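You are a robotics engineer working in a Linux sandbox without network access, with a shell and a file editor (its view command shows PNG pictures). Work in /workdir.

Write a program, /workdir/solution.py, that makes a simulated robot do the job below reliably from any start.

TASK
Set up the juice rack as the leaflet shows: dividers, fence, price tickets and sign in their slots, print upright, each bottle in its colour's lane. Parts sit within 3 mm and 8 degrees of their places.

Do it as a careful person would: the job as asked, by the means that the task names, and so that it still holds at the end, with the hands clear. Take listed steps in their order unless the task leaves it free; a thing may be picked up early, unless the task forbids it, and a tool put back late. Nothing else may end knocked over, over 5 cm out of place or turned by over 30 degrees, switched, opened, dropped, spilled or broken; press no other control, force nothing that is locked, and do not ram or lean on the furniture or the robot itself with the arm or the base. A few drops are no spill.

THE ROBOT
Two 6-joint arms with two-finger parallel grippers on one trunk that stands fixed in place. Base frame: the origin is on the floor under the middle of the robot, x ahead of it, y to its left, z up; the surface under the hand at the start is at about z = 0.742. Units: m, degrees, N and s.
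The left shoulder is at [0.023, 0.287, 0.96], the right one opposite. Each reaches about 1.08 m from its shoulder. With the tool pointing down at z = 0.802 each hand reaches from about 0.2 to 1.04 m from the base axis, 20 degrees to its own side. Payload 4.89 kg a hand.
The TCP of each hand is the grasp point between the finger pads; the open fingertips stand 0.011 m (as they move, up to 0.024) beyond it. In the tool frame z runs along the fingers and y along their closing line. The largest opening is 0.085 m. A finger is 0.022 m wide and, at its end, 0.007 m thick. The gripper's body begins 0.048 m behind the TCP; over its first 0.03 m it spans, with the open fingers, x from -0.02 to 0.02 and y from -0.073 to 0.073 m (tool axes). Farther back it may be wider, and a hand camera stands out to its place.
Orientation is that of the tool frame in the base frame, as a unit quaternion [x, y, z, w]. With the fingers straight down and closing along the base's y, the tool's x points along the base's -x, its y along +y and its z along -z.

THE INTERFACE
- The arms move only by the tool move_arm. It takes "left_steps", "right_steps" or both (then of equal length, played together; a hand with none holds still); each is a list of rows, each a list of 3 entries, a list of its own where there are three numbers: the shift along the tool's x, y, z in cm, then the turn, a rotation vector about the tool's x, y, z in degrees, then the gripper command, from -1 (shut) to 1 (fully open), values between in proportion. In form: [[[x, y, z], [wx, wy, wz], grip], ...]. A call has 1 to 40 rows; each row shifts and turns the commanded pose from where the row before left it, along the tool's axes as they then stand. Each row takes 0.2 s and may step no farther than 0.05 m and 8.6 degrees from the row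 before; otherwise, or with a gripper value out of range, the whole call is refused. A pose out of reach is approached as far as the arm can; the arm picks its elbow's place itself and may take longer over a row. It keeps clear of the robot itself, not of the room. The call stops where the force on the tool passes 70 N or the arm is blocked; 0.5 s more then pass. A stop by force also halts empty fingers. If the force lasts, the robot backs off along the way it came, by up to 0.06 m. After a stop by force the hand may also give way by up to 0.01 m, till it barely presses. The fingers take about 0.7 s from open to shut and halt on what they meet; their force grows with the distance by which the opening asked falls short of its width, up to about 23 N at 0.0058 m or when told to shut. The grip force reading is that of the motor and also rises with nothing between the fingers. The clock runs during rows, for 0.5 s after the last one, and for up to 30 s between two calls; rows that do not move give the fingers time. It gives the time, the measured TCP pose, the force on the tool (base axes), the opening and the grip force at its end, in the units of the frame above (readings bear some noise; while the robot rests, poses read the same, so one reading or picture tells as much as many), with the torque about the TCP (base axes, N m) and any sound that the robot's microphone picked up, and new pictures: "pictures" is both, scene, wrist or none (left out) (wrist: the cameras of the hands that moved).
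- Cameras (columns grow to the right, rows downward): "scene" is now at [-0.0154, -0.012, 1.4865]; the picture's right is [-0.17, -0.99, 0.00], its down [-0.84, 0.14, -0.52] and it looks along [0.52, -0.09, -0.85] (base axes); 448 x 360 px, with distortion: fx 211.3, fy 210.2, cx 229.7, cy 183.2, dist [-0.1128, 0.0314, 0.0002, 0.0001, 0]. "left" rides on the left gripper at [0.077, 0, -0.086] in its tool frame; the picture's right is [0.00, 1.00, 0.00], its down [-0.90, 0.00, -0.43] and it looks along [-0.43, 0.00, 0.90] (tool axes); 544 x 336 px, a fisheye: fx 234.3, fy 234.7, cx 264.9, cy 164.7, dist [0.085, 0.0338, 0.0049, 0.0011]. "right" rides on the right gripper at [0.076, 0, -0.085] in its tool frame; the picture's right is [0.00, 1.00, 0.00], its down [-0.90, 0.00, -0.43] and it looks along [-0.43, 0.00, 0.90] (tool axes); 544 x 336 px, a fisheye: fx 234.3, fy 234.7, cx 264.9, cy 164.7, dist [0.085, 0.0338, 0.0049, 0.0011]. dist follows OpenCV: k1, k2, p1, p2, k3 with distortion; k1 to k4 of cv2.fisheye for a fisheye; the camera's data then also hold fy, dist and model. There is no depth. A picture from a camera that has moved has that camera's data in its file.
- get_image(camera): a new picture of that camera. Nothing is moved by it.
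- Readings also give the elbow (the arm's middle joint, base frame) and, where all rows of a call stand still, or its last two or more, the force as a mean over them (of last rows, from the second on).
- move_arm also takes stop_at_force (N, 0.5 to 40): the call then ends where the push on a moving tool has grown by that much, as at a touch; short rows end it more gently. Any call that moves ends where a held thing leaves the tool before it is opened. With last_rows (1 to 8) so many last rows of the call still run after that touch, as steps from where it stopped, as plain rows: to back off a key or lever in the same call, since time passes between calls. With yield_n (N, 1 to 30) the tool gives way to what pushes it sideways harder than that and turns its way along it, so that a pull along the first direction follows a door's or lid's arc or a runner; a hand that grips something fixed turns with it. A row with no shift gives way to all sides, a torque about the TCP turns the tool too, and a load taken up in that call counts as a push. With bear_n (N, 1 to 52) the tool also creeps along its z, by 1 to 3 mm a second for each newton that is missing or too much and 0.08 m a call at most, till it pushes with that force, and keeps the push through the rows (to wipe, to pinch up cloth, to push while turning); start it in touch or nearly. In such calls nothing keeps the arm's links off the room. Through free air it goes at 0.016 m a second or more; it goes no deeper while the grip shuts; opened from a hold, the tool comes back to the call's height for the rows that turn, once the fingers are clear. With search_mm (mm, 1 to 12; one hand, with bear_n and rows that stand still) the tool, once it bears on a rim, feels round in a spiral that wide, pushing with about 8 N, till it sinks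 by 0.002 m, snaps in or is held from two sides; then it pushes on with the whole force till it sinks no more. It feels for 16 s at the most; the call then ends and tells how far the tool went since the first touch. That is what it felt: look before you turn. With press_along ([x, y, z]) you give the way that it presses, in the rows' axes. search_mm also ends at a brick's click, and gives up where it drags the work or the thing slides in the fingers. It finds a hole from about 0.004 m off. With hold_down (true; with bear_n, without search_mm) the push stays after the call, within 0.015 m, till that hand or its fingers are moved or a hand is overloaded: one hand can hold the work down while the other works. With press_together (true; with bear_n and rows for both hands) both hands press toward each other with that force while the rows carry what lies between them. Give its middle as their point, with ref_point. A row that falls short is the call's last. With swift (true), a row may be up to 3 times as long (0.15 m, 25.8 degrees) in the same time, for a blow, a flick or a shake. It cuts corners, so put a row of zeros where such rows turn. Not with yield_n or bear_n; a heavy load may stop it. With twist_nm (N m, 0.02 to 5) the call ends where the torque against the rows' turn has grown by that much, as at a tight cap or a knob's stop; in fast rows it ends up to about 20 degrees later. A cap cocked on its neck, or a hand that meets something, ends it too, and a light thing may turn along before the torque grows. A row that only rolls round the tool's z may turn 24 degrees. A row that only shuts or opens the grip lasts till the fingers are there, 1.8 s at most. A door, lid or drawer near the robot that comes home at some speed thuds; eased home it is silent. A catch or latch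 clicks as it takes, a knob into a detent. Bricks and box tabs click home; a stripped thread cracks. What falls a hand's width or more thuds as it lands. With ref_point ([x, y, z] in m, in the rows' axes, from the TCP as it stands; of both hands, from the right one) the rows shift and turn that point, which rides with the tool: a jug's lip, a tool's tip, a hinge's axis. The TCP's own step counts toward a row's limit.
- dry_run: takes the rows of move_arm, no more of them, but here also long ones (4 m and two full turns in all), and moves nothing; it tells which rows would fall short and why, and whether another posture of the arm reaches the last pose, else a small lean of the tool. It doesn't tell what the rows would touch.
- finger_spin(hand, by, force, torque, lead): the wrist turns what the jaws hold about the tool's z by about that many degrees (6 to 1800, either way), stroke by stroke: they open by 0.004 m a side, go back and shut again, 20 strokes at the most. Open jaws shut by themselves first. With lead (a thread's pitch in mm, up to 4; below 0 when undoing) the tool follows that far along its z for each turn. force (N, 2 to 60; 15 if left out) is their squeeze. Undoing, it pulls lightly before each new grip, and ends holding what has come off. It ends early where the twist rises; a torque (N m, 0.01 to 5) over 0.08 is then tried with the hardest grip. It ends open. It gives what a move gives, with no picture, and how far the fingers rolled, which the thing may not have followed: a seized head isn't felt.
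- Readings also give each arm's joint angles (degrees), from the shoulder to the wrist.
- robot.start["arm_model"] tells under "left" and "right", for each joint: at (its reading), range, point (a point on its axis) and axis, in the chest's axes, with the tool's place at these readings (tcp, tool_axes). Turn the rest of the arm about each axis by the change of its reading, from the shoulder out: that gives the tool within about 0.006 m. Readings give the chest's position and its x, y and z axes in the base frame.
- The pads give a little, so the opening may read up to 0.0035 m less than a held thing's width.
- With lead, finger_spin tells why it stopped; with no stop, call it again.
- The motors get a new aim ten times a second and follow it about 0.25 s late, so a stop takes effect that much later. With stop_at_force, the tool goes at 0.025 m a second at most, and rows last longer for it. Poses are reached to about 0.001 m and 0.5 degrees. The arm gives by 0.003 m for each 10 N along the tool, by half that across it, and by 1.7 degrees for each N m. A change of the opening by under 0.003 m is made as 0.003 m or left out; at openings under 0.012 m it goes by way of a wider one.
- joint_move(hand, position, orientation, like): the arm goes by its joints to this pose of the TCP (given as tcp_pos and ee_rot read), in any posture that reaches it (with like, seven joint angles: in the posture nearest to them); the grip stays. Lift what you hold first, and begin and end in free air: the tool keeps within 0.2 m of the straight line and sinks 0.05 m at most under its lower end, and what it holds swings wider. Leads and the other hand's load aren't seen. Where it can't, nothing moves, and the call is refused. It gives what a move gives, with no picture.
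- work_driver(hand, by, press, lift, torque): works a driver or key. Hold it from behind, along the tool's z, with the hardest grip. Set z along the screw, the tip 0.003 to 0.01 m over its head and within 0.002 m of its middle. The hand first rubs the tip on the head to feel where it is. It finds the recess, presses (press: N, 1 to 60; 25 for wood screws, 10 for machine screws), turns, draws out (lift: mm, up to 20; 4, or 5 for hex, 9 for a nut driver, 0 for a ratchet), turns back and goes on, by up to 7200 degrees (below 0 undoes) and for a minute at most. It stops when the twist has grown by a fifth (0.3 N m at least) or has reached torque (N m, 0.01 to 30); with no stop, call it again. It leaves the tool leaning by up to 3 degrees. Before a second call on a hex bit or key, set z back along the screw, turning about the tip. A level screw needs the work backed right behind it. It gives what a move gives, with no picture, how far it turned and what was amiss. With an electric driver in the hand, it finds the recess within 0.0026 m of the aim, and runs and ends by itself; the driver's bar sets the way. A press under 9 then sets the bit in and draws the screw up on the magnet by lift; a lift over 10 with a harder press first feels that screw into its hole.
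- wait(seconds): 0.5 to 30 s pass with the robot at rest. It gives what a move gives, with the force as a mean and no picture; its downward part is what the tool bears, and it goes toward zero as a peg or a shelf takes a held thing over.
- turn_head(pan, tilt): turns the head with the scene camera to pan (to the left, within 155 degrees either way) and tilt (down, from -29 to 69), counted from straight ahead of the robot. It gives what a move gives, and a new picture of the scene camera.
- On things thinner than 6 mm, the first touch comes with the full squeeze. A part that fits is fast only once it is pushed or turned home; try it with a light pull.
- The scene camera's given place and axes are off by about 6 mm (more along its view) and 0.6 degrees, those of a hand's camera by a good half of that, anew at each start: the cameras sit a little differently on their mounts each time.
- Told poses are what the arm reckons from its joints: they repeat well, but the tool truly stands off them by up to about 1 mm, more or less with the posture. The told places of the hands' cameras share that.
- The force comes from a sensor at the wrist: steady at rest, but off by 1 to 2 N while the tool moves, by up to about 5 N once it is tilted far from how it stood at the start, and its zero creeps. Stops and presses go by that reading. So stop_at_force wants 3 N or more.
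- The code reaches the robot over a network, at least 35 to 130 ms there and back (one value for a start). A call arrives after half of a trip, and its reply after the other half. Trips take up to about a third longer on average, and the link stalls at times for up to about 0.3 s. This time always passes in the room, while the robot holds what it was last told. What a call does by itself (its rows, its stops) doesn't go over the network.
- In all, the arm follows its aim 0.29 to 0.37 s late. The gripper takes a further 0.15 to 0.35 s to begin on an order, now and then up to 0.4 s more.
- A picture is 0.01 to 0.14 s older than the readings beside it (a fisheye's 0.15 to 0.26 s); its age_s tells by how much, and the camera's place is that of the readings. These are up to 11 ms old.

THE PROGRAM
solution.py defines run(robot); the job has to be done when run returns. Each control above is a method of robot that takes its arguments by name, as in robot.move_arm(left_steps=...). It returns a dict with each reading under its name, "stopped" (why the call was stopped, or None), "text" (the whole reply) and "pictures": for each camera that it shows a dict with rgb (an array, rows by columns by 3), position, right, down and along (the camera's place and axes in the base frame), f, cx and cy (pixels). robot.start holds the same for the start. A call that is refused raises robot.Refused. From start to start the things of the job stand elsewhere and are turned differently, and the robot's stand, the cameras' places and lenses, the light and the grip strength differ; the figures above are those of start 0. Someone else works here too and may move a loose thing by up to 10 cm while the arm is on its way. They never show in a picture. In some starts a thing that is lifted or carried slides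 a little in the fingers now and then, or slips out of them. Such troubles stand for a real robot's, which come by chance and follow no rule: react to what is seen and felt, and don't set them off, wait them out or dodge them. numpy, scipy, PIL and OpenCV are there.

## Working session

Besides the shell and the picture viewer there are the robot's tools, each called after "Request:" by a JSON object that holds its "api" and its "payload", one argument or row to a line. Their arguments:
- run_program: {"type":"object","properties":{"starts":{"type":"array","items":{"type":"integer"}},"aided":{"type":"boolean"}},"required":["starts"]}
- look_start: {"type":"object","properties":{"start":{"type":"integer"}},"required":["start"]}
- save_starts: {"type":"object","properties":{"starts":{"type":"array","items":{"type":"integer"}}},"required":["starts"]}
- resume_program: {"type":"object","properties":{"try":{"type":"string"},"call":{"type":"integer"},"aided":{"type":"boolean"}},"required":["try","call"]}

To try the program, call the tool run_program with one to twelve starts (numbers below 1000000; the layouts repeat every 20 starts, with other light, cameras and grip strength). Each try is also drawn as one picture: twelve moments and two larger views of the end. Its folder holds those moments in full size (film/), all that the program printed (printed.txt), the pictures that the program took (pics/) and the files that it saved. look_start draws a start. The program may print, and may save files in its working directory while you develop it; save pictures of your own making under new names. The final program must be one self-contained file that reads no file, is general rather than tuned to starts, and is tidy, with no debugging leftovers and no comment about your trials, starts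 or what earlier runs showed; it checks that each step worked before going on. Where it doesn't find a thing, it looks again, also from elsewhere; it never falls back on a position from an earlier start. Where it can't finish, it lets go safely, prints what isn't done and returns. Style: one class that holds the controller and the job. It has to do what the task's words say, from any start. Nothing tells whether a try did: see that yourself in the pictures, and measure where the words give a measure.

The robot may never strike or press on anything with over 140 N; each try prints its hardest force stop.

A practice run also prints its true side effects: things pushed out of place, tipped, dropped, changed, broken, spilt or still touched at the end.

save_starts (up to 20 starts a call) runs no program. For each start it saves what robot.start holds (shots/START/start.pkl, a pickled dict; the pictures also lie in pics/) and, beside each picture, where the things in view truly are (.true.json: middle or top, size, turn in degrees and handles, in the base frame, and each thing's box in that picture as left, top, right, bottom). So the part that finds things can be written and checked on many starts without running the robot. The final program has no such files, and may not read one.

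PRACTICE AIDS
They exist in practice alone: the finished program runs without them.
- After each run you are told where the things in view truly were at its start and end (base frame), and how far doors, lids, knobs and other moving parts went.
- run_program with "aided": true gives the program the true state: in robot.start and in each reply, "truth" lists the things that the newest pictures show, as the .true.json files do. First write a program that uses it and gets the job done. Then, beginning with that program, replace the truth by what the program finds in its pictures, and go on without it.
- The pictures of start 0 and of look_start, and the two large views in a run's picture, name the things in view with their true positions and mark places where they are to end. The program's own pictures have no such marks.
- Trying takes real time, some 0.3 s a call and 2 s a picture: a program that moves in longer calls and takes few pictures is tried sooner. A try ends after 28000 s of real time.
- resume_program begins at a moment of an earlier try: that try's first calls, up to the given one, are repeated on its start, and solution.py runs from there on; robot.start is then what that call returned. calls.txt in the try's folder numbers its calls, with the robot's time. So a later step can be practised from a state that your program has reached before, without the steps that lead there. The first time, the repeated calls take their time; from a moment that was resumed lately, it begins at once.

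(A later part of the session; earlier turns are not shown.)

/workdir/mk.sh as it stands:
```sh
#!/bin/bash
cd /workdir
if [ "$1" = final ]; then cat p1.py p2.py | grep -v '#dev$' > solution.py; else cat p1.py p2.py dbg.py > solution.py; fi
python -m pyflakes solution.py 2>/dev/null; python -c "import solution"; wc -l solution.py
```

```bash
cd /workdir && sed -n 1,430p p2.py
```

```text
# ---------------------------------------------------------------- the job

# The least quality of a fit that is relied on, and the merits at which a part is likely or sure to be there.
GOOD, LIKELY, SURE = 0.3, 0.95, 1.17
ATTEMPTS = 12
TICKET_LEAN = 15.0
PINCH_LEAN = 13.0
SHOULDERS = {"left": (23, 287), "right": (23, -287)}
REACH = 795.0
TABLE = make_shape([], [(-2000, 2000, -2000, 2000, -50, 0)]), frame(z=TABLE_Z)
TABLE_TOP = make_shape([], [(-2000, 2000, -2000, 2000, -50, 20)]), frame(z=TABLE_Z)
# Yaw, pitch and distance of a hand's camera for a look over the mat.
STANDS = ((0, 15, 400), (60, 15, 360), (-60, 15, 360), (20, -10, 380))
SEEK_STANDS = ((0, 15, 250, -110), (0, 15, 250, 110), (0, -15, 270, 0), (70, 15, 250, -60))


def make_thing(kind, colour=None, pose=None, slot=None, sure=True, **more):
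    """A thing on the table, with its slot if it stands in the holder, or a step of the leaflet."""
    name = f"{colour} {kind}" if colour else kind
    return SimpleNamespace(kind=kind, colour=colour, name=name, pose=pose, slot=slot, sure=sure, **more)


class JuiceRackJob:
    """The controller of both arms, and the job. A step that goes wrong raises RuntimeError."""

    def __init__(self, robot):
        self.robot = robot
        self.reading = robot.start
        self.hand, self.aim, self.opening, self.held = "left", self.hand_pose("left"), 85.0, None
        self.idle = "right", self.hand_pose("right"), 85.0, None
        self.mounts = {}
        self.mat = self.last_seen = None
        self.rack, self.holder = make_thing("rack"), make_thing("holder")
        self.clear_z = TABLE_Z + 150
        self.stock, self.placed = [], []
        self.attempt = 0

    # ------------------------------------------------------------ controller

    def hand_pose(self, hand=None):
        hand = hand or self.hand
        pose = frame(*np.array(self.reading[f"{hand}_tcp_pos"]) * 1000)
        pose[:3, :3] = Rotation.from_quat(self.reading[f"{hand}_ee_rot"]).as_matrix()
        return pose @ TOOL_TO_HAND

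    def width(self):
        return self.reading[f"{self.hand}_grip_width"] * 1000

    def feel(self, *goals, force=None, opening=None, pace=40.0, rest=0, exact=True, **options):
        """Moves through the goals, pace mm a row, and rests for some rows. Tells whether it met something."""
        if opening is not None:
            self.opening = opening
        path = [self.aim]
        for goal in goals:
            start = coordinates(path[-1])
            way = coordinates(goal) - start
            count = int(np.ceil(max(norm(way[:3]) / pace, abs(way[3:]).sum() / 8.0) - 1e-6))
            path += [frame(*start + way * (i + 1) / count) for i in range(count)]
        path += path[-1:] * max(rest, len(path) == 1)
        steps = [TOOL_TO_HAND @ inv(a) @ b @ TOOL_TO_HAND for a, b in zip(path, path[1:])]
        rows = [[(step[:3, 3] / 10).tolist(), Rotation.from_matrix(step[:3, :3]).as_rotvec(degrees=True).tolist(),
                 self.opening / 42.5 - 1] for step in steps]
        if force:
            options["stop_at_force"] = force
        for first in range(0, len(rows), 40):
            self.reading = self.robot.move_arm(**{f"{self.hand}_steps": rows[first:first + 40]}, **options)
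            if self.reading["stopped"]:
                break
        stopped, pose = self.reading["stopped"], self.hand_pose()
        touched = bool(stopped) or (exact and abs(coordinates(inv(path[-1]) @ pose)).max() > (3 if force else 5))
        self.aim = path[-1]
        if touched:
            self.aim = min((a @ frame(*coordinates(inv(a) @ b) * share) for a, b in zip(path, path[1:])
                            for share in np.linspace(0, 1, 11)), key=lambda aim: norm(coordinates(inv(aim) @ pose)))
        error = coordinates(inv(self.aim) @ pose)
        trust = (1, 1) if abs(error).max() > 4 else (1, 0.25) if rest and not touched else (0, 0) if force else (0.25, 0.25)
        self.aim = self.aim @ frame(*error * np.repeat(trust, 3))
        if self.held:
            self.last_seen = pose
            if self.width() < 0.3 * GRIP_WIDTHS[self.held.kind]:
                lost, self.held = self.held, None
                raise RuntimeError(f"the {lost.name} left the fingers")
        if touched and not force:
            raise RuntimeError(stopped or "the arm fell short")
        return touched

    def move(self, *goals, **options):
        if self.feel(*goals, **options):
            raise RuntimeError("the hand met something on its way")

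    def creep(self, *goals, **options):
        """A slow move among things, which ends at a light touch."""
        self.move(*goals, **{"force": 6, "pace": 5, **options})

    def raised(self, pose):
        """The pose, lifted till the hand and what it holds are clear above the job."""
        lowest = carry(pose, gripper_points(0))[:, 2].min()
        if self.held:
            lowest = min(lowest, carry(pose @ self.held.in_hand, SHAPES[self.held.kind].edges[:, 0])[:, 2].min())
        return lifted(pose, max(0, self.clear_z - lowest))

    def travel(self, goal, **options):
        """Takes the hand up and over the goal, clear above the job."""
        start, end = self.raised(self.aim), self.raised(goal)
        if (start - self.aim)[2, 3] > 3 and "opening" in options:
            self.move(start, pace=20)
        self.move(start, end, pace=25 if self.held else 40, **options)

    def park(self):
        self.travel(frame(*self.mat + (20, 380 if self.hand == "left" else -450, 290)), opening=85, exact=False)

    def swap(self):
        """Gives the work to the other hand, while this one holds still."""
        state = self.hand, self.aim, self.opening, self.held
        (self.hand, self.aim, self.opening, self.held), self.idle = self.idle, state

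    def use(self, hand):
        if hand != self.hand:
            self.park()
            self.swap()

    # ------------------------------------------------------------ looking

    def look(self):
        picture = self.robot.get_image(camera=self.hand)["pictures"][self.hand]
        fingers = gripper_shape(self.width()), self.hand_pose()
        return make_view(picture, self.mounts.get(self.hand, np.eye(4)), [fingers])

    def look_from(self, pose):
        """Looks from clear above the pose, keeping within reach and off the leaflets behind the mat."""
        pose = frame(x=min(0, self.mat[0] + 250 - pose[0, 3])) @ pose
        to_wrist = carry(pose, (0, 0, 250))[:2] - SHOULDERS[self.hand]
        pose = frame(*to_wrist * min(0, REACH / norm(to_wrist) - 1)) @ pose
        self.travel(pose, rest=3, exact=False, **({} if self.held else {"opening": 85}))
        return self.look()

    def look_at(self, target, yaw, pitch, distance, aside=0.0):
        camera_offset = frame(77 - 0.3 * distance, aside, 0.95 * distance - 86)
        return self.look_from(frame(*target, yaw=yaw, pitch=pitch) @ camera_offset)

    def things(self, but=None):
        """(shape, pose) of all that is known on the table and in the hand."""
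        found = [(thing, thing.pose) for thing in (self.rack, self.holder, *self.stock)]
        found += [(step, self.rack.pose @ step.place) for step in self.placed]
        if self.held:
            found.append((self.held, self.hand_pose() @ self.held.in_hand))
        _, other_hand, opening, _ = self.idle
        return [(gripper_shape(opening), other_hand)] + [
            (SHAPES[thing.kind], pose) for thing, pose in found if thing is not but and pose is not None]

    def loaded_rack(self):
        """The rack's shape, partly hidden by what has been put into it."""
        members = [(SHAPES["rack"], frame())] + [(SHAPES[step.kind], step.place) for step in self.placed]
        return make_shape(SHAPES["rack"].edges, members=members)

    def locate_mat(self):
        self.mat = find_mat(make_view(self.robot.start["pictures"]["scene"]))
        for pan in (0, 25, -25):
            if self.mat is None:
                self.mat = find_mat(make_view(self.robot.turn_head(pan=pan, tilt=55)["pictures"]["scene"]))
        if self.mat is None:
            raise RuntimeError("the mat with the job is not in sight")

    def locate_rack(self, view):
        """Looks for the rack till two views in a row agree on its place."""
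        for stand in STANDS:
            before = self.rack.pose
            result = find(view, self.loaded_rack(), self.mat, 270, self.things()[-1:] if self.held else [])
            note('survey rack', coordinates(result.pose), result.quality, result.share) #dev
            if result.merit > 0.9:
                self.rack.pose = on_table(result.pose)
                if before is not None and abs(coordinates(inv(before) @ result.pose)).max() < 15:
                    return
            view = self.look_at(self.mat if self.rack.pose is None else self.rack.pose[:3, 3], *stand)
        raise RuntimeError("the rack is not in sight")

    def calibrate_camera(self, overview):
        shape, middle, yaw = self.loaded_rack(), self.rack.pose[:3, 3] + (0, 0, 40), coordinates(self.rack.pose)[3]
        stands = (80 - 5 * self.attempt, 15, 250, 60), (0, -15, 280), (5 * self.attempt - 80, 15, 250, -60)
        views = [overview] + [self.look_at(middle, *stand) for stand in stands]
        fits = [find(view, shape, middle, 40, yaws=yaw + np.arange(-6, 7, 2)) for view in views]
        result = calibrate(views, [f.matches[0] for f in fits], shape, self.rack.pose)
        note('calib', self.hand, [round(float(f.quality), 2) for f in fits], coordinates(result.mount), coordinates(result.pose), result.quality) #dev
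        if result.quality < GOOD:
            raise RuntimeError("the views of the rack disagree")
        self.mounts[self.hand], self.rack.pose = result.mount, result.pose

    def track(self, base, view):
        """Refines the pose of the rack or the holder from close by."""
        result = fit([view], SHAPES[base.kind], base.pose, (1, 1, 1, 0.5, 0, 0), self.things(base), (3, 2, 1.5))
        note('   track', base.kind, coordinates(inv(base.pose) @ result.pose)[:4], result.quality, result.share) #dev
        if result.share < 0.4 or result.quality < 0.1:
            raise RuntimeError(f"the {base.name} is not where it was")
        base.pose = on_table(result.pose)

    def survey(self):
        """Finds the rack, and the parts that the hand at work fetches. Each attempt looks from elsewhere."""
        left = self.hand == "left"
        middle = self.mat + (0, 150 if left else -150, 0)
        view = self.look_at(middle, *STANDS[(self.attempt + left) % len(STANDS)])
        self.locate_rack(view)
        if self.hand not in self.mounts:
            self.calibrate_camera(view)
        if not self.held:
            self.stock = [part for part in self.stock if (part.kind == "bottle") == left]
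            self.stock += self.survey_plates(view, middle) if left else self.survey_bottles(view, middle)

    def survey_bottles(self, view, middle):
        bottles = []
        for colour, pose in find_bottles(view, middle, 250):
            note(colour, pose[:3, 3]) #dev
            if clearance(pose[None, :3, 3], [(SHAPES["rack"], self.rack.pose)]) > 15:
                bottles.append(make_thing("bottle", colour, on_table(pose, TABLE_Z + TRAY_FLOOR)))
        return bottles

    def survey_plates(self, overview, middle):
        wanted = [kind for kind, _, _ in LEAFLET[len(self.placed):]]
        slots = [(kind, frame(x, y, HOLDER_FLOOR)) for kind, x, y in HOLDER_SLOTS if kind in wanted]
        shape = joined([(SHAPES["holder"], frame())] + [(SHAPES[kind], slot) for kind, slot in slots])
        rack = [(self.loaded_rack(), self.rack.pose)]
        pose = on_table(find(overview, shape, middle, 200, rack).pose)
        stands = (20, -130), (4 * self.attempt - 20, -10), (20, 130)
        views = [self.look_from(facing(pose) @ frame(x, y, 200, pitch=15)) for x, y in stands]
        result = fit(views, shape, pose, (3, 3, 0.1, 1, 0, 0), rack)
        note('holder', coordinates(result.pose), result.quality) #dev
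        if result.quality < GOOD:
            raise RuntimeError("the parts holder is not in sight")
        self.holder.pose, plates = result.pose, []
        for kind, slot in slots:
            others = [(SHAPES[other], self.holder.pose @ place) for other, place in slots if place is not slot]
            result = find_in_slot(views, kind, self.holder.pose @ slot, self.things() + others)
            note('  ', kind, coordinates(inv(self.holder.pose @ slot) @ result.pose), result.share, result.quality, part_colour(views, kind, result.pose)) #dev
            if result.merit > LIKELY:
                colour = part_colour(views, kind, result.pose)
                plates.append(make_thing(kind, colour, result.pose, slot, sure=result.merit > SURE))
        return plates

    def inspect(self, step):
        """Looks at the step's place. Gives the part if it is there or nearly so, and whether it sits right."""
        place, height = self.rack.pose @ step.place, SHAPES[step.kind].edges[:, 0, 2].max()
        views = [self.look_from(facing(place) @ frame(60 - 10 * self.attempt, 0, height + 45))]
        self.track(self.rack, views[0])
        place = self.rack.pose @ step.place
        if step.kind == "bottle":
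            result = max((fit(views, SHAPES["bottle"], place @ frame(x, y), (3, 3, 0.1, 0, 0, 0), self.things())
                          for x in (-4, 0, 4) for y in (-4, 0, 4)), key=lambda result: result.share)
            sits = norm((result.pose - place)[:2, 3]) < 2.0
        else:
            aside = 140 if step.kind == "divider" and step.place[0, 3] > 0 else -140
            views.append(self.look_from(facing(place @ frame(0, aside)) @ frame(40 + 10 * self.attempt)))
            result = find_in_slot(views, step.kind, place, self.things())
            sits = (result.pose - place)[2, 3] < 1.5
        note('   check', coordinates(inv(place) @ result.pose), result.share, result.quality, sits, part_colour(views, step.kind, result.pose), truth(self, step, place)) #dev
        colour = part_colour(views, step.kind, result.pose)
        if result.merit < LIKELY or (colour != step.colour and (colour or result.merit < 1.4)):
            return None, False
        part = make_thing(step.kind, step.colour, result.pose, sure=result.merit > SURE)
        return part, sits and part.sure

    def seek(self, step):
        """Looks all round for a lost plate: where it last was, at the holder and the rack, then all over the mat."""
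        middles = [pose[:3, 3] for pose in (self.last_seen, self.holder.pose, self.rack.pose) if pose is not None]
        middles += [self.mat + (x, y, 0) for y in (0, 190, -190) for x in (-110, 130)]
        best = 0, None
        for count, (x, y, _) in enumerate(middles):
            middle = x, y, TABLE_Z + DECK_Z
            views = [self.look_at(middle, yaw - 5 * self.attempt, *stand) for yaw, *stand in SEEK_STANDS]
            found = find_fallen(views, step.kind, step.colour, middle, 120, self.things())
            note('seek', np.array(middle), f'<{found[0] * 100:.0f}>', *([coordinates(found[1]), truth(self, step, found[1])] if found[0] > 1.85 else [])) #dev
            best = max(best, found, key=lambda pair: pair[0])
            if best[0] > (2.15 if count < 2 else 1.9):
                self.last_seen = best[1] @ frame(z=PLATES[step.kind][2] / 2)
                return [make_thing(step.kind, step.colour, best[1])]
        return []

    def choose_part(self, step, seen):
        """A part for the step. One that is seen at its place or is astray comes first, as it may be in the way."""
        parts = [part for part in (seen, *self.stock) if part and part.name == step.name]
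        needed = sum((kind, colour) == (step.kind, step.colour) for kind, colour, _ in LEAFLET[len(self.placed):])
        if sum(part.sure for part in parts) < needed and self.attempt and step.kind in PLATES:
            self.stock = [part for part in self.stock if part.sure or part.name != step.name]
            parts = self.seek(step) + parts
        if not parts:
            raise RuntimeError(f"no {step.name} is in sight")
        return parts[0]

    # ------------------------------------------------------------ taking

    def plate_grip(self, part, step):
        """The deepest, most upright and central grip that leaves the hand room, here and in the rack."""
        height, own_roll = PLATES[part.kind][2], coordinates(part.pose)[5]
        depths, lean = ((14, 9), TICKET_LEAN) if part.kind == "ticket" else ((22, 9), 0)
        place = facing(self.rack.pose @ step.place @ frame(z=SLOT_DEPTHS[part.kind] * bool(lean), roll=lean))
        points, things = gripper_points(12), self.things(part) + [TABLE_TOP]
        wanted = part.kind == step.kind
        rolls = [roll for roll in (0, -4, 4, -8, 8, -13, 13) if wanted and abs(roll - own_roll) < 20] or [own_roll]
        options = sorted((0.1 * abs(x) + 0.05 * abs(pitch) + 0.07 * roll ** 2 + 14 * (depth < depths[0]), x, pitch, roll, depth)
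                         for x in (0, -12, 12) for pitch in range(-50, 51, 10) for roll in rolls for depth in depths)
        best = -np.inf, None
        for cost, x, pitch, roll, depth in options:
            if 6 - cost < best[0]:
                break
            grip = frame(x, 0, height - depth / 2, pitch=pitch) @ frame(z=fingertip(0) - depth / 2)
            hands = [part.pose @ leaning(roll - own_roll) @ grip] + [place @ grip] * wanted
            swept = np.vstack([carry(lifted(hand, rise), points) for hand in hands for rise in (0, 15, 35)])
            room = clearance(swept, things)
            best = max(best, (min(6, room, 5 * room - 8) - cost, inv(part.pose) @ hands[0]), key=lambda pair: pair[0])
        note(part.name, 'grip', best[0], coordinates(best[1]), clearance(carry(part.pose @ best[1], points), things)) #dev
        return best[1]

    def take(self, part, step):
        shape = SHAPES[part.kind]
        if part.kind == "bottle":
            part.pose = frame(*part.pose[:3, 3], yaw=coordinates(facing(self.rack.pose @ step.place))[3])
            grip, spread, opening = frame(z=BOTTLE_HEIGHT + 8), (3, 3, 0.1, 0, 0, 0), 44
        else:
            part.pose = facing(part.pose)
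            grip, spread, opening = self.plate_grip(part, step), (1, 0.7, 0.1, 0.5, 0, 1), 12
        top = carry(inv(grip), (0, 0, shape.edges[:, 0, 2].max()))
        astride = grip @ frame(0, top[1])
        self.travel(lifted(part.pose @ astride, 45), opening=opening, rest=3)
        view = self.look()
        if part.slot is not None:
            before = self.holder.pose
            self.track(self.holder, view)
            for plate in self.stock:
                if plate.slot is not None:
                    plate.pose = self.holder.pose @ inv(before) @ plate.pose
        result = fit([view], shape, part.pose, spread, self.things(part), (3, 2, 1.5))
        note(part.name, 'seen', coordinates(inv(part.pose) @ result.pose), result.share, result.quality, part_colour([view], part.kind, result.pose)) #dev
        if result.share > 0.5 and part_colour([view], part.kind, result.pose) in (part.colour, None):
            part.pose = result.pose
        elif part.slot is None:
            raise RuntimeError(f"the {part.name} is not where it was")
        self.creep(lifted(part.pose @ astride, 5), part.pose @ grip, rest=1)
        self.move(opening=0)
        note('   width', self.width()) #dev
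        if not 0.7 < self.width() / GRIP_WIDTHS[part.kind] < 2.5:
            self.move(opening=opening)
            raise RuntimeError(f"the fingers missed the {part.name}")
        part.in_hand = frame(*coordinates(inv(self.hand_pose()) @ part.pose) * [1, 0, 1, 0, 1, 0])
        self.stock = [other for other in self.stock if other is not part]
        part.pinched, self.held = False, part

    # ------------------------------------------------------------ fallen plates

    def edge_grips(self, kind, pose, room):
        """(width, hand's pose) of the grips on two edges of a lying plate that have this much room.

        The hand leans, so that a corner of each finger reaches right down beside the plate.
        """
        length, thickness, height = PLATES[kind]
        spots = [(length, 0, 90)] * (length < 75)
        offsets = sorted({min(x, length / 2 - 12) for x in (32, 48)})
        spots += [(height, end * x, 90 - 90 * end) for x in offsets for end in (-1, 1)]
        things, grips = self.things() + [TABLE], []
        for width, x, yaw in spots:
            spot = pose @ frame(x, -thickness / 2, height / 2, roll=-90) @ frame(yaw=yaw)
            hand = facing(spot @ frame(11, pitch=PINCH_LEAN) @ frame(-11, 0, fingertip(width + 6)))
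            swept = np.vstack([carry(hand, gripper_points(width + 6)) + rise * pose[:3, 1] for rise in (3.5, 30)])
            if clearance(swept, things) > room:
                grips.append((width, hand))
        return grips

    def way_out(self, part, tried):
        """The shortest shift that brings a lying plate to where it can be gripped, but none tried from here."""
        def out_of_bounds(point):
            return (abs(point - self.mat - (60, 0, 0))[:2] - (215, 270)).max()

        points, things = face_points(part.kind).reshape(-1, 3), self.things()
        above = carry(part.pose, points) + (0, 0, 3)
        least, farthest = min(0, clearance(above, things) - 0.3), max(0, out_of_bounds(above.mean(0))) + 15
        ways = [frame(yaw=yaw)[:3, 0] for yaw in coordinates(part.pose)[3] + np.arange(0, 360, 15)]
        for start, shift in tried:
            if norm(above.mean(0) - start) < 0.4 * norm(shift):
                ways = [way for way in ways if way @ shift < 0.6 * norm(shift)]
        for distance in range(5, 200, 3):
            ways = [way for way in ways if clearance(above + way * distance, things) > least
                    and out_of_bounds(above.mean(0) + way * distance) < farthest]
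            for way in ways:
                below = np.r_[(above.mean(0) + way * distance)[:2], TABLE_Z + DECK_Z / 2]
                floor = DECK_Z if clearance(below[None], things) < -6 else 0
                goal = laid_flat(part.kind, frame(*way * distance) @ part.pose, floor)
                if clearance(carry(goal, points), things) > 0.5 and self.edge_grips(part.kind, goal, 3):
                    tried.append((above.mean(0), way * (distance + 2)))
                    return tried[-1][1]
        tried.clear()
        raise RuntimeError(f"the {part.name} lies where the fingers cannot get at it")

    def slide(self, part, shift):
        """Slides a lying plate under the shut fingertips, or pushes a slanting one along by its end."""
        length, thickness, height = PLATES[part.kind]
        points, things = gripper_points(0), self.things() + [TABLE]
        along = shift @ part.pose[:3, 0] / norm(shift)
        by_end = part.pose[2, 1] < 0.985 and abs(along) > 0.8
        if by_end:
            offsets, rise, yaws = [-np.sign(along) * (length / 2 + 14)], -8, [0]
            shift = shift * (1 + 4 / norm(shift))
        else:
            offsets, rise, yaws = [-length / 4, 0, length / 4], thickness / 2, [0, 90, 45, -45]

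        def worth(hand):
            swept = np.vstack([carry(hand, points) + share * shift + (0, 0, 4) for share in np.linspace(0, 1, 9)])
            x, _, z = carry(inv(part.pose) @ hand, (0, 0, -fingertip(0)))
            return min(4, clearance(swept, things)) - 0.05 * np.hypot(x, z - height / 2)

        spots = carry(part.pose, [(x, 0, z * height) for x in offsets for z in (0.25, 0.4, 0.5, 0.6, 0.75)])
        hand = max((facing(frame(*spot + (0, 0, rise + fingertip(0)), yaw=coordinates(part.pose)[3] + yaw))
                    for spot in spots for yaw in yaws), key=worth)
        note('slide', shift, by_end, worth(hand), (inv(part.pose) @ hand)[:3, 3]) #dev
        self.travel(hand, opening=0)
        self.creep(lifted(hand, 15))
        touched = self.feel(lifted(hand, 3 if by_end else -18), pace=2, force=3.5)
        if by_end:
            self.feel(lifted(self.aim, 1), lifted(frame(*shift) @ self.aim, 1), pace=2, force=6)
        elif touched:
            self.feel(frame(*shift) @ self.aim, pace=2, force=20, bear_n=6)
        note('   slid', coordinates(inv(hand) @ self.hand_pose()), truth(self, part, frame(*shift) @ part.pose)) #dev
        self.last_seen = frame(*shift) @ self.last_seen
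        self.move(lifted(self.aim, 30), pace=10)

    def raise_by(self, prop, part, step):
        """Pushes a plate that leans on its neighbour in the holder upright with that neighbour."""
        self.stock.append(part)
        self.take(prop, step)
        self.creep(lifted(self.aim, 16), force=15)
        arc = [carry(on_table(part.pose) @ frame(roll=roll), (0, 0, PLATES[part.kind][2]))
               for roll in np.linspace(coordinates(part.pose)[5], 0, 9)]
```

```bash
cd /workdir && sed -n 431,900p p2.py; cat dbg.py
```

```text
        self.feel(*[frame(*top - arc[0]) @ self.aim for top in arc], force=8, pace=3, rest=3)
        note('   raised', truth(self, part, on_table(part.pose, 746))) #dev
        self.let_go()

    def pinch_up(self, part, width, hand):
        """Takes a lying plate by its edges, squeezing it only lightly."""
        def above(rise):
            return frame(*rise * part.pose[:3, 1]) @ hand

        self.travel(above(12), opening=width + 6, rest=2)
        self.creep(above(12), above(8), rest=2)
        for _ in range(2):
            touched = self.feel(above(-4), pace=1, force=3.5)
            note('  pinch', touched, coordinates(inv(hand) @ self.hand_pose()), self.reading['left_ft_force']) #dev
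            if (self.hand_pose() - hand)[:3, 3] @ part.pose[:3, 1] < 1.5:
                break
        else:
            raise RuntimeError(f"the fingers did not get down beside the {part.name}")
        self.move(lifted(self.aim, 0.2), opening=width - 4, rest=5)
        note('  width', self.width(), self.reading['left_grasp_force'], self.reading['left_ft_force']) #dev
        part.in_hand = inv(self.hand_pose()) @ part.pose
        stopped = self.feel(above(20), force=25, pace=5, rest=3)
        note('  width', self.width(), self.reading['left_grasp_force'], truth(self, part, self.hand_pose() @ part.in_hand)) #dev
        if stopped or self.width() < width - 2:
            self.move(opening=width + 6)
            raise RuntimeError(f"the fingers missed the {part.name}")
        part.pinched, self.held = True, part

    def hand_over(self, step):
        """Passes a plate that the left hand holds by its edges into the right hand's usual grip."""
        part = self.held
        offer = frame(self.mat[0] - 50, -20, TABLE_Z + 270, yaw=18, roll=45)
        self.travel(offer @ inv(part.in_hand), rest=3)
        note('  offer', self.width(), truth(self, part, self.hand_pose() @ part.in_hand)) #dev
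        self.swap()
        self.take(make_thing(part.kind, part.colour, offer), step)
        self.swap()
        self.held = None
        self.move(opening=min(85, self.opening + 14))
        self.move(self.aim @ frame(z=60), pace=15, exact=False)
        self.use("right")

    def recover(self, part, step):
        """Takes up a fallen plate, or else shifts it so that the next attempt can."""
        grips = self.edge_grips(part.kind, part.pose, 0.5)[step.pinches:2]
        top = carry(part.pose, face_points(part.kind)[-1])
        props = [other for other in self.stock if other.slot is not None and clearance(top, [(SHAPES[other.kind], other.pose)]) < 4]
        note('recover', len(grips), len(props)) #dev
        if props and part.pose[2, 2] > 0.4:
            self.raise_by(max(props, key=lambda prop: PLATES[prop.kind][0]), part, step)
            raise RuntimeError(f"the {part.name} had to be stood up first")
        step.pinches = step.pinches + 1 if grips else 0
        if not grips:
            self.slide(part, self.way_out(part, step.slides))
            raise RuntimeError(f"the {part.name} had to be slid into the open first")
        self.pinch_up(part, *grips[0])
        self.hand_over(step)

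    # ------------------------------------------------------------ putting

    def put_plate(self, base, slot):
        """Sets one corner into the slot, slides it to the slot's end and swings the other corner down."""
        part, half = self.held, PLATES[self.held.kind][0] / 2
        deep = SLOT_DEPTHS[part.kind] if base is self.rack else DECK_Z - HOLDER_FLOOR
        # The bottles leave an upright hand no room, so a ticket goes in leaning and drops the rest of the way.
        lean, floor, push = (TICKET_LEAN, 3.5, 5) if part.kind == "ticket" and base is self.rack else (0, deep, 6)
        flip = inv(base.pose @ slot) @ facing(base.pose @ slot)
        tilt = np.degrees(floor / (2 * half))
        gripped_at = carry(inv(part.in_hand), (0, 0, 7 - fingertip(0)))[0]
        end = -1 if (slot @ flip)[1, 0] > 0.5 or gripped_at < -half / 4 else 1

        def at(depth, gap, pitch, aside=0.0):
            edge = slot @ frame(0, aside - 0.01 * lean, deep - 2, roll=lean) @ frame(z=2 - depth) @ flip
            corner = frame(end * (half - gap), pitch=end * pitch)
            return base.pose @ edge @ corner @ frame(-end * half) @ inv(part.in_hand)

        def reached():
            """The gap and the depth that the hand has come to."""
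            axes = (base.pose @ slot @ frame(roll=lean) @ flip)[:3, :3]
            x, _, z = (self.hand_pose() - at(0, 0, tilt))[:3, 3] @ axes
            return -end * x, -z

        def rep(tag, t=None): #dev
            note('     ', tag, t, np.array(reached()) * (1, -1) + (0, floor), self.reading[f'{self.hand}_ft_force'], truth(self, part, base.pose @ slot @ flip), aside) #dev
        self.travel(at(0, 4, tilt), rest=3)
        self.track(base, self.look())
        for again, aside in enumerate((0, 0.7, -0.7, 1.4, -1.4, 0)):
            if again:
                self.creep(lifted(self.aim, deep), force=15)
            self.creep(at(-16, 4, tilt, aside), rest=3)
            self.track(base, self.look())
            rep('above') #dev
            self.feel(at(-14, 4, tilt, aside), at(floor + 14, 4, tilt, aside), pace=1.8, force=push)
            rep('floor') #dev
            depth = reached()[1]
            felt_end = self.feel(*[at(depth - 0.3, gap, tilt, aside) for gap in (3.5, -8)], pace=0.8, force=3.5)
            rep('end', felt_end) #dev
            if felt_end:
                gap = reached()[0] - floor * np.radians(tilt)
                self.feel(at(depth - 0.3 * floor, gap - 0.6, 0, aside), at(depth + 5, gap - 0.2, 0, aside),
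                          pace=1.2, force=push)
                rep('down', True) #dev
                if reached()[1] - depth > 0.3 * floor + 0.7:
                    break
        if not felt_end:
            raise RuntimeError("the slot's end was not felt")
        self.held = None
        self.move(opening=7, rest=2)
        if lean:
            tip = carry(inv(base.pose @ slot) @ self.aim, (0, 0, -fingertip(7)))
            self.move(frame(*base.pose[:3, 1] * (2.0 - tip[1])) @ self.aim, pace=1.5, rest=3)
        else:
            self.move(opening=14)

    def put_bottle(self, step):
        part = self.held
        flip = inv(self.rack.pose @ step.place) @ facing(self.rack.pose @ step.place)

        def at(z):
            return self.rack.pose @ step.place @ frame(z=z) @ flip @ inv(part.in_hand)

        self.travel(at(0), rest=3)
        self.track(self.rack, self.look())
        self.creep(at(14), rest=3)
        self.track(self.rack, self.look())
        touched = self.feel(at(10), at(-6), pace=1.8, force=3.5)
        note('   down', touched, coordinates(inv(at(0)) @ self.hand_pose()), self.reading['right_ft_force']) #dev
        self.held = None
        self.move(opening=42)
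        self.move(lifted(self.aim, 30), pace=10)

    def let_go(self):
        """Sets what the hand holds back where it came from."""
        part = self.held
        if part and part.slot is not None:
            self.put_plate(self.holder, part.slot)
        elif part:
            self.travel(part.pose @ inv(part.in_hand))
            self.feel(lifted(part.pose @ inv(part.in_hand), -20), force=5, pace=4)
            self.held = None
            self.move(opening=min(85, self.width() + 12))

    # ------------------------------------------------------------ the steps

    def do_step(self, step):
        """Brings a part into its place, going on from whatever an earlier attempt left."""
        other_hand, _, _, other_held = self.idle
        if other_held:
            self.use(other_hand)
        if self.held and (self.held.pinched or self.held.name != step.name):
            self.let_go()
        if not self.held:
            self.use("right" if step.kind == "bottle" else "left")
        if self.attempt:
            self.survey()
        if not self.held:
            part, sits = self.inspect(step) if step.begun else (None, False)
            if sits:
                return
            part = self.choose_part(step, part)
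            if part.pose[2, 2] > 0.85:
                self.take(part, step)
                self.creep(lifted(self.aim, 16), force=15)
            else:
                self.recover(part, step)
        step.begun = True
        if step.kind == "bottle":
            self.put_bottle(step)
        else:
            self.put_plate(self.rack, step.place)
        if step.kind == "sign":
            self.clear_z = TABLE_Z + 210
        if not self.inspect(step)[1]:
            raise RuntimeError("it is not seen sitting in its place")

    def retry(self, name, action, *arguments):
        for self.attempt in range(ATTEMPTS):
            try:
                return action(*arguments)
            except RuntimeError as trouble:
                print(f"{name}: {trouble}")
        raise RuntimeError(f"{ATTEMPTS} attempts at the {name} failed")

    def run(self):
        steps = [make_thing(kind, colour, place=place, begun=False, pinches=0, slides=[]) for kind, colour, place in LEAFLET]
        try:
            self.locate_mat()
            for hand in ("right", "left"):
                self.use(hand)
                self.retry("survey", self.survey)
            for step in steps:
                self.retry(step.name, self.do_step, step)
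                self.placed.append(step)
        except RuntimeError as trouble:
            print(f"Giving up: {trouble}. Not done: {', '.join(step.name for step in steps[len(self.placed):])}.")
        try:
            self.let_go()
            if self.mat is not None:
                self.park()
        except RuntimeError as trouble:
            print(f"The {self.hand} hand could not be drawn clear: {trouble}")


def run(robot):
    JuiceRackJob(robot).run()


import pickle as _pk, time as _tm
np.set_printoptions(suppress=True, precision=2, linewidth=170)
_run = run
class _Rec:
    def __init__(s, robot):
        s._r = robot; s.start = robot.start; s.Refused = robot.Refused; s.log = []; s.t0 = _tm.time()
        s._add('start', {}, robot.start)
    def _add(s, name, kw, r):
        r = dict(r); r['pictures'] = {c: {**p, 'rgb': cv2.imencode('.png', p['rgb'])[1]} for c, p in (r.get('pictures') or {}).items()}
        job = _job[0]; st = None
        if job is not None:
            st = _pk.dumps({k: v for k, v in vars(job).items() if k not in ('robot', 'reading')})
        s.log.append((name, kw, r, st))
    def __getattr__(s, name):
        def call(**kw):
            r = getattr(s._r, name)(**kw); s._add(name, kw, r)
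            if r.get('stopped'): note('STOP', r['stopped'][:110])
            for l in r['text'].split('\n'):
                if any(k in l for k in ('sound', 'heard', 'short')) : note('TEXT', l[:160])
            return r
        return call
_job = [None]; _rec = [None]; _notes = []
def note(*a):
    _notes.append(f'[{len(_rec[0].log)-1}] ' + ' '.join(str(round(float(x), 2)) if isinstance(x, (float, np.floating)) else str(x) for x in a))
_print = print
def print(*a):
    note('PRINT', *a); _print(*a)
def run(robot):
    r = _rec[0] = _Rec(robot)
    try:
        _job[0] = JuiceRackJob(r); _job[0].run()
    finally:
        _pk.dump(r.log, open('log.pkl', 'wb')); open('notes.txt', 'w').write('\n'.join(_notes) + '\n'); _print('real', round(_tm.time() - r.t0))

def truth(job, part, pose):
    ht = PLATES[part.kind][2] if part.kind in PLATES else 115; exp = carry(pose, (0, 0, ht / 2))
    T = [t for t in job.reading.get('truth', []) if part.kind in t['name'] and 'holder' not in t['name'] and 'tray' not in t['name']]
    if not T: return None
    t = min(T, key=lambda t: norm(np.array(t['centre']) * 1000 - exp))
    return f"TRUE {((np.array(t['centre']) * 1000 - exp) @ pose[:3, :3]).round(1)} {t.get('tilt')} {t['foot_top_z']}"
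```

```bash
cd /workdir && ./mk.sh && cp p1.py tmp/p1_v28.py && cp p2.py tmp/p2_v28.py && cat sc.py && cat st.py && cat res.py && ls runs | tail -30
```

```text
1233 solution.py
"usage: sc.py run [starts]: end errors of an aided run against the true rack"
from dv import *
def score(n,s,verbose=True):
    L=pickle.load(open(rundir(n,s)+'/log.pkl','rb'));st=state(L,len(L)-1)
    T=next(e[2]['truth'] for e in L[::-1] if e[2].get('truth'))
    rk=next(t for e in L[::-1] for t in e[2].get('truth',[]) if 'rack' in t['name'] and 'juice' in t['name'])
    R=frame(*np.array(rk['centre'][:2])*1000,742,coordinates(st.rack.pose)[3]);out=[]
    for k,c,p in LEAFLET:
        ht=PLATES[k][2] if k in PLATES else 115;exp=carry(p,(0,0,ht/2))
        C=[(carry(inv(R),np.array(t['centre'])*1000)-exp,t['tilt']) for t in T if k in t['name'] and (c is None or c in t['name']) and 'tray' not in t['name'] and 'holder' not in t['name']]
        out.append(min(C,key=lambda a:norm(a[0])) if C else (np.full(3,np.nan),0))
    if verbose: print(s,' '.join(f"{k[0]}{norm(e):.1f}/{t}" for (k,_,_),(e,t) in zip(LEAFLET,out)))
    return np.array([e for e,t in out]),coordinates(R)[3]
if __name__=='__main__':
    n=sys.argv[1];S=sys.argv[2:] or sorted(int(d.split('start')[1]) for d in glob.glob(f'/workdir/runs/{int(n):03d}_*'))
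    A=[score(n,s) for s in S]
    if os.environ.get('B'):
        for s,(E,y) in zip(S,A): print(s,round(y),E[3:9,:2].round(1).tolist())
        E=np.array([a[0] for a in A]);E[~(norm(E,axis=2)<6)]=np.nan;print(np.nanmean(E,0).T,np.nanstd(E,0).T,sep='\n')
"usage: st.py run start [from [to]] -> story of troubles"
import sys,re,glob
n=int(sys.argv[1]);S=sys.argv[2].split(',');a=int(sys.argv[3]) if len(sys.argv)>3 else 0;b=int(sys.argv[4]) if len(sys.argv)>4 else 9999
for s in S:
    print('==',s);cur=''
    for l in open(glob.glob(f'runs/{n:03d}_start{s}')[0]+'/notes.txt'):
        m=re.match(r'\[(\d+)\] +(\w+)',l)
        if not m or not a<=int(m[1])<=b: continue
        k=m[2];t=re.sub(r'-?\d+\.\d*',lambda x:str(round(float(x[0]))),re.sub(r' \[[01]\.\d+, [01]\.\d+\]$','',l.strip()[m.end():]));t=re.sub(r'\s+',' ',t).replace('[ ','[').replace(' ]',']').replace('TRUE','T')
        if k=='seek': cur+=t[t.index(']')+1:]
        elif k=='recover': cur+=' g'+t
        elif k=='slide': cur+=' slide'+t[:t.index(']')+1]
        elif k in('slid','raised','offer'): cur+=f' {k} '+(t[t.index('T ')+2:] if 'T ' in t else '')
        elif k=='pinch': cur+=' pinch z'+t.split('[')[1].split()[2]
        elif k=='PRINT': print(m[1]+cur,'|',t[:52].replace(' the','').replace('injected','INJ'));cur=''
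        elif k=='check' and ' True ' in t and cur: print(m[1]+cur,'| OK');cur=''
"usage: res.py run start call script.py  -> builds solution.py that resumes with the job's state and runs script(job)"
import sys,base64
from dv import *
n,s,c,script=sys.argv[1:5]
L=pickle.load(open(rundir(n,s)+'/log.pkl','rb'));c=int(c)
k=c+1 if L[c+1][0]=='get_image' else c
src=''.join(open(f).read() for f in ('p1.py','p2.py','dbg.py'))
src+=f"\n_STATE={base64.b64encode(L[k][3])!r}\n"+open(script).read()+'''
def _resume(self):
    import base64
    vars(self).update(_pk.loads(base64.b64decode(_STATE)))
    other = 'left' if self.hand == 'right' else 'right'
    if self.idle[0] != other or abs(coordinates(inv(self.idle[1]) @ self.hand_pose(other))).max() > 1.5: self.idle = other, self.hand_pose(other), 85, None
    if abs(coordinates(inv(self.aim) @ self.hand_pose())).max() > 1.5: self.aim = self.hand_pose()
    script(self)
_job_run = JuiceRackJob.run
JuiceRackJob.run = _resume
'''
open('solution.py','w').write(src);print(os.path.basename(rundir(n,s)),c,L[c][0])
021_start32
022_start0
022_start11
022_start14
022_start3
022_start4
022_start5
022_start7
022_start9
023_start2
024_start2
025_start17
026_start40
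026_start42
026_start43
026_start44
026_start46
026_start47
026_start48
026_start49
026_start50
026_start51
026_start53
026_start57
027_start0
027_start12
027_start14
027_start19
027_start3
027_start8
```

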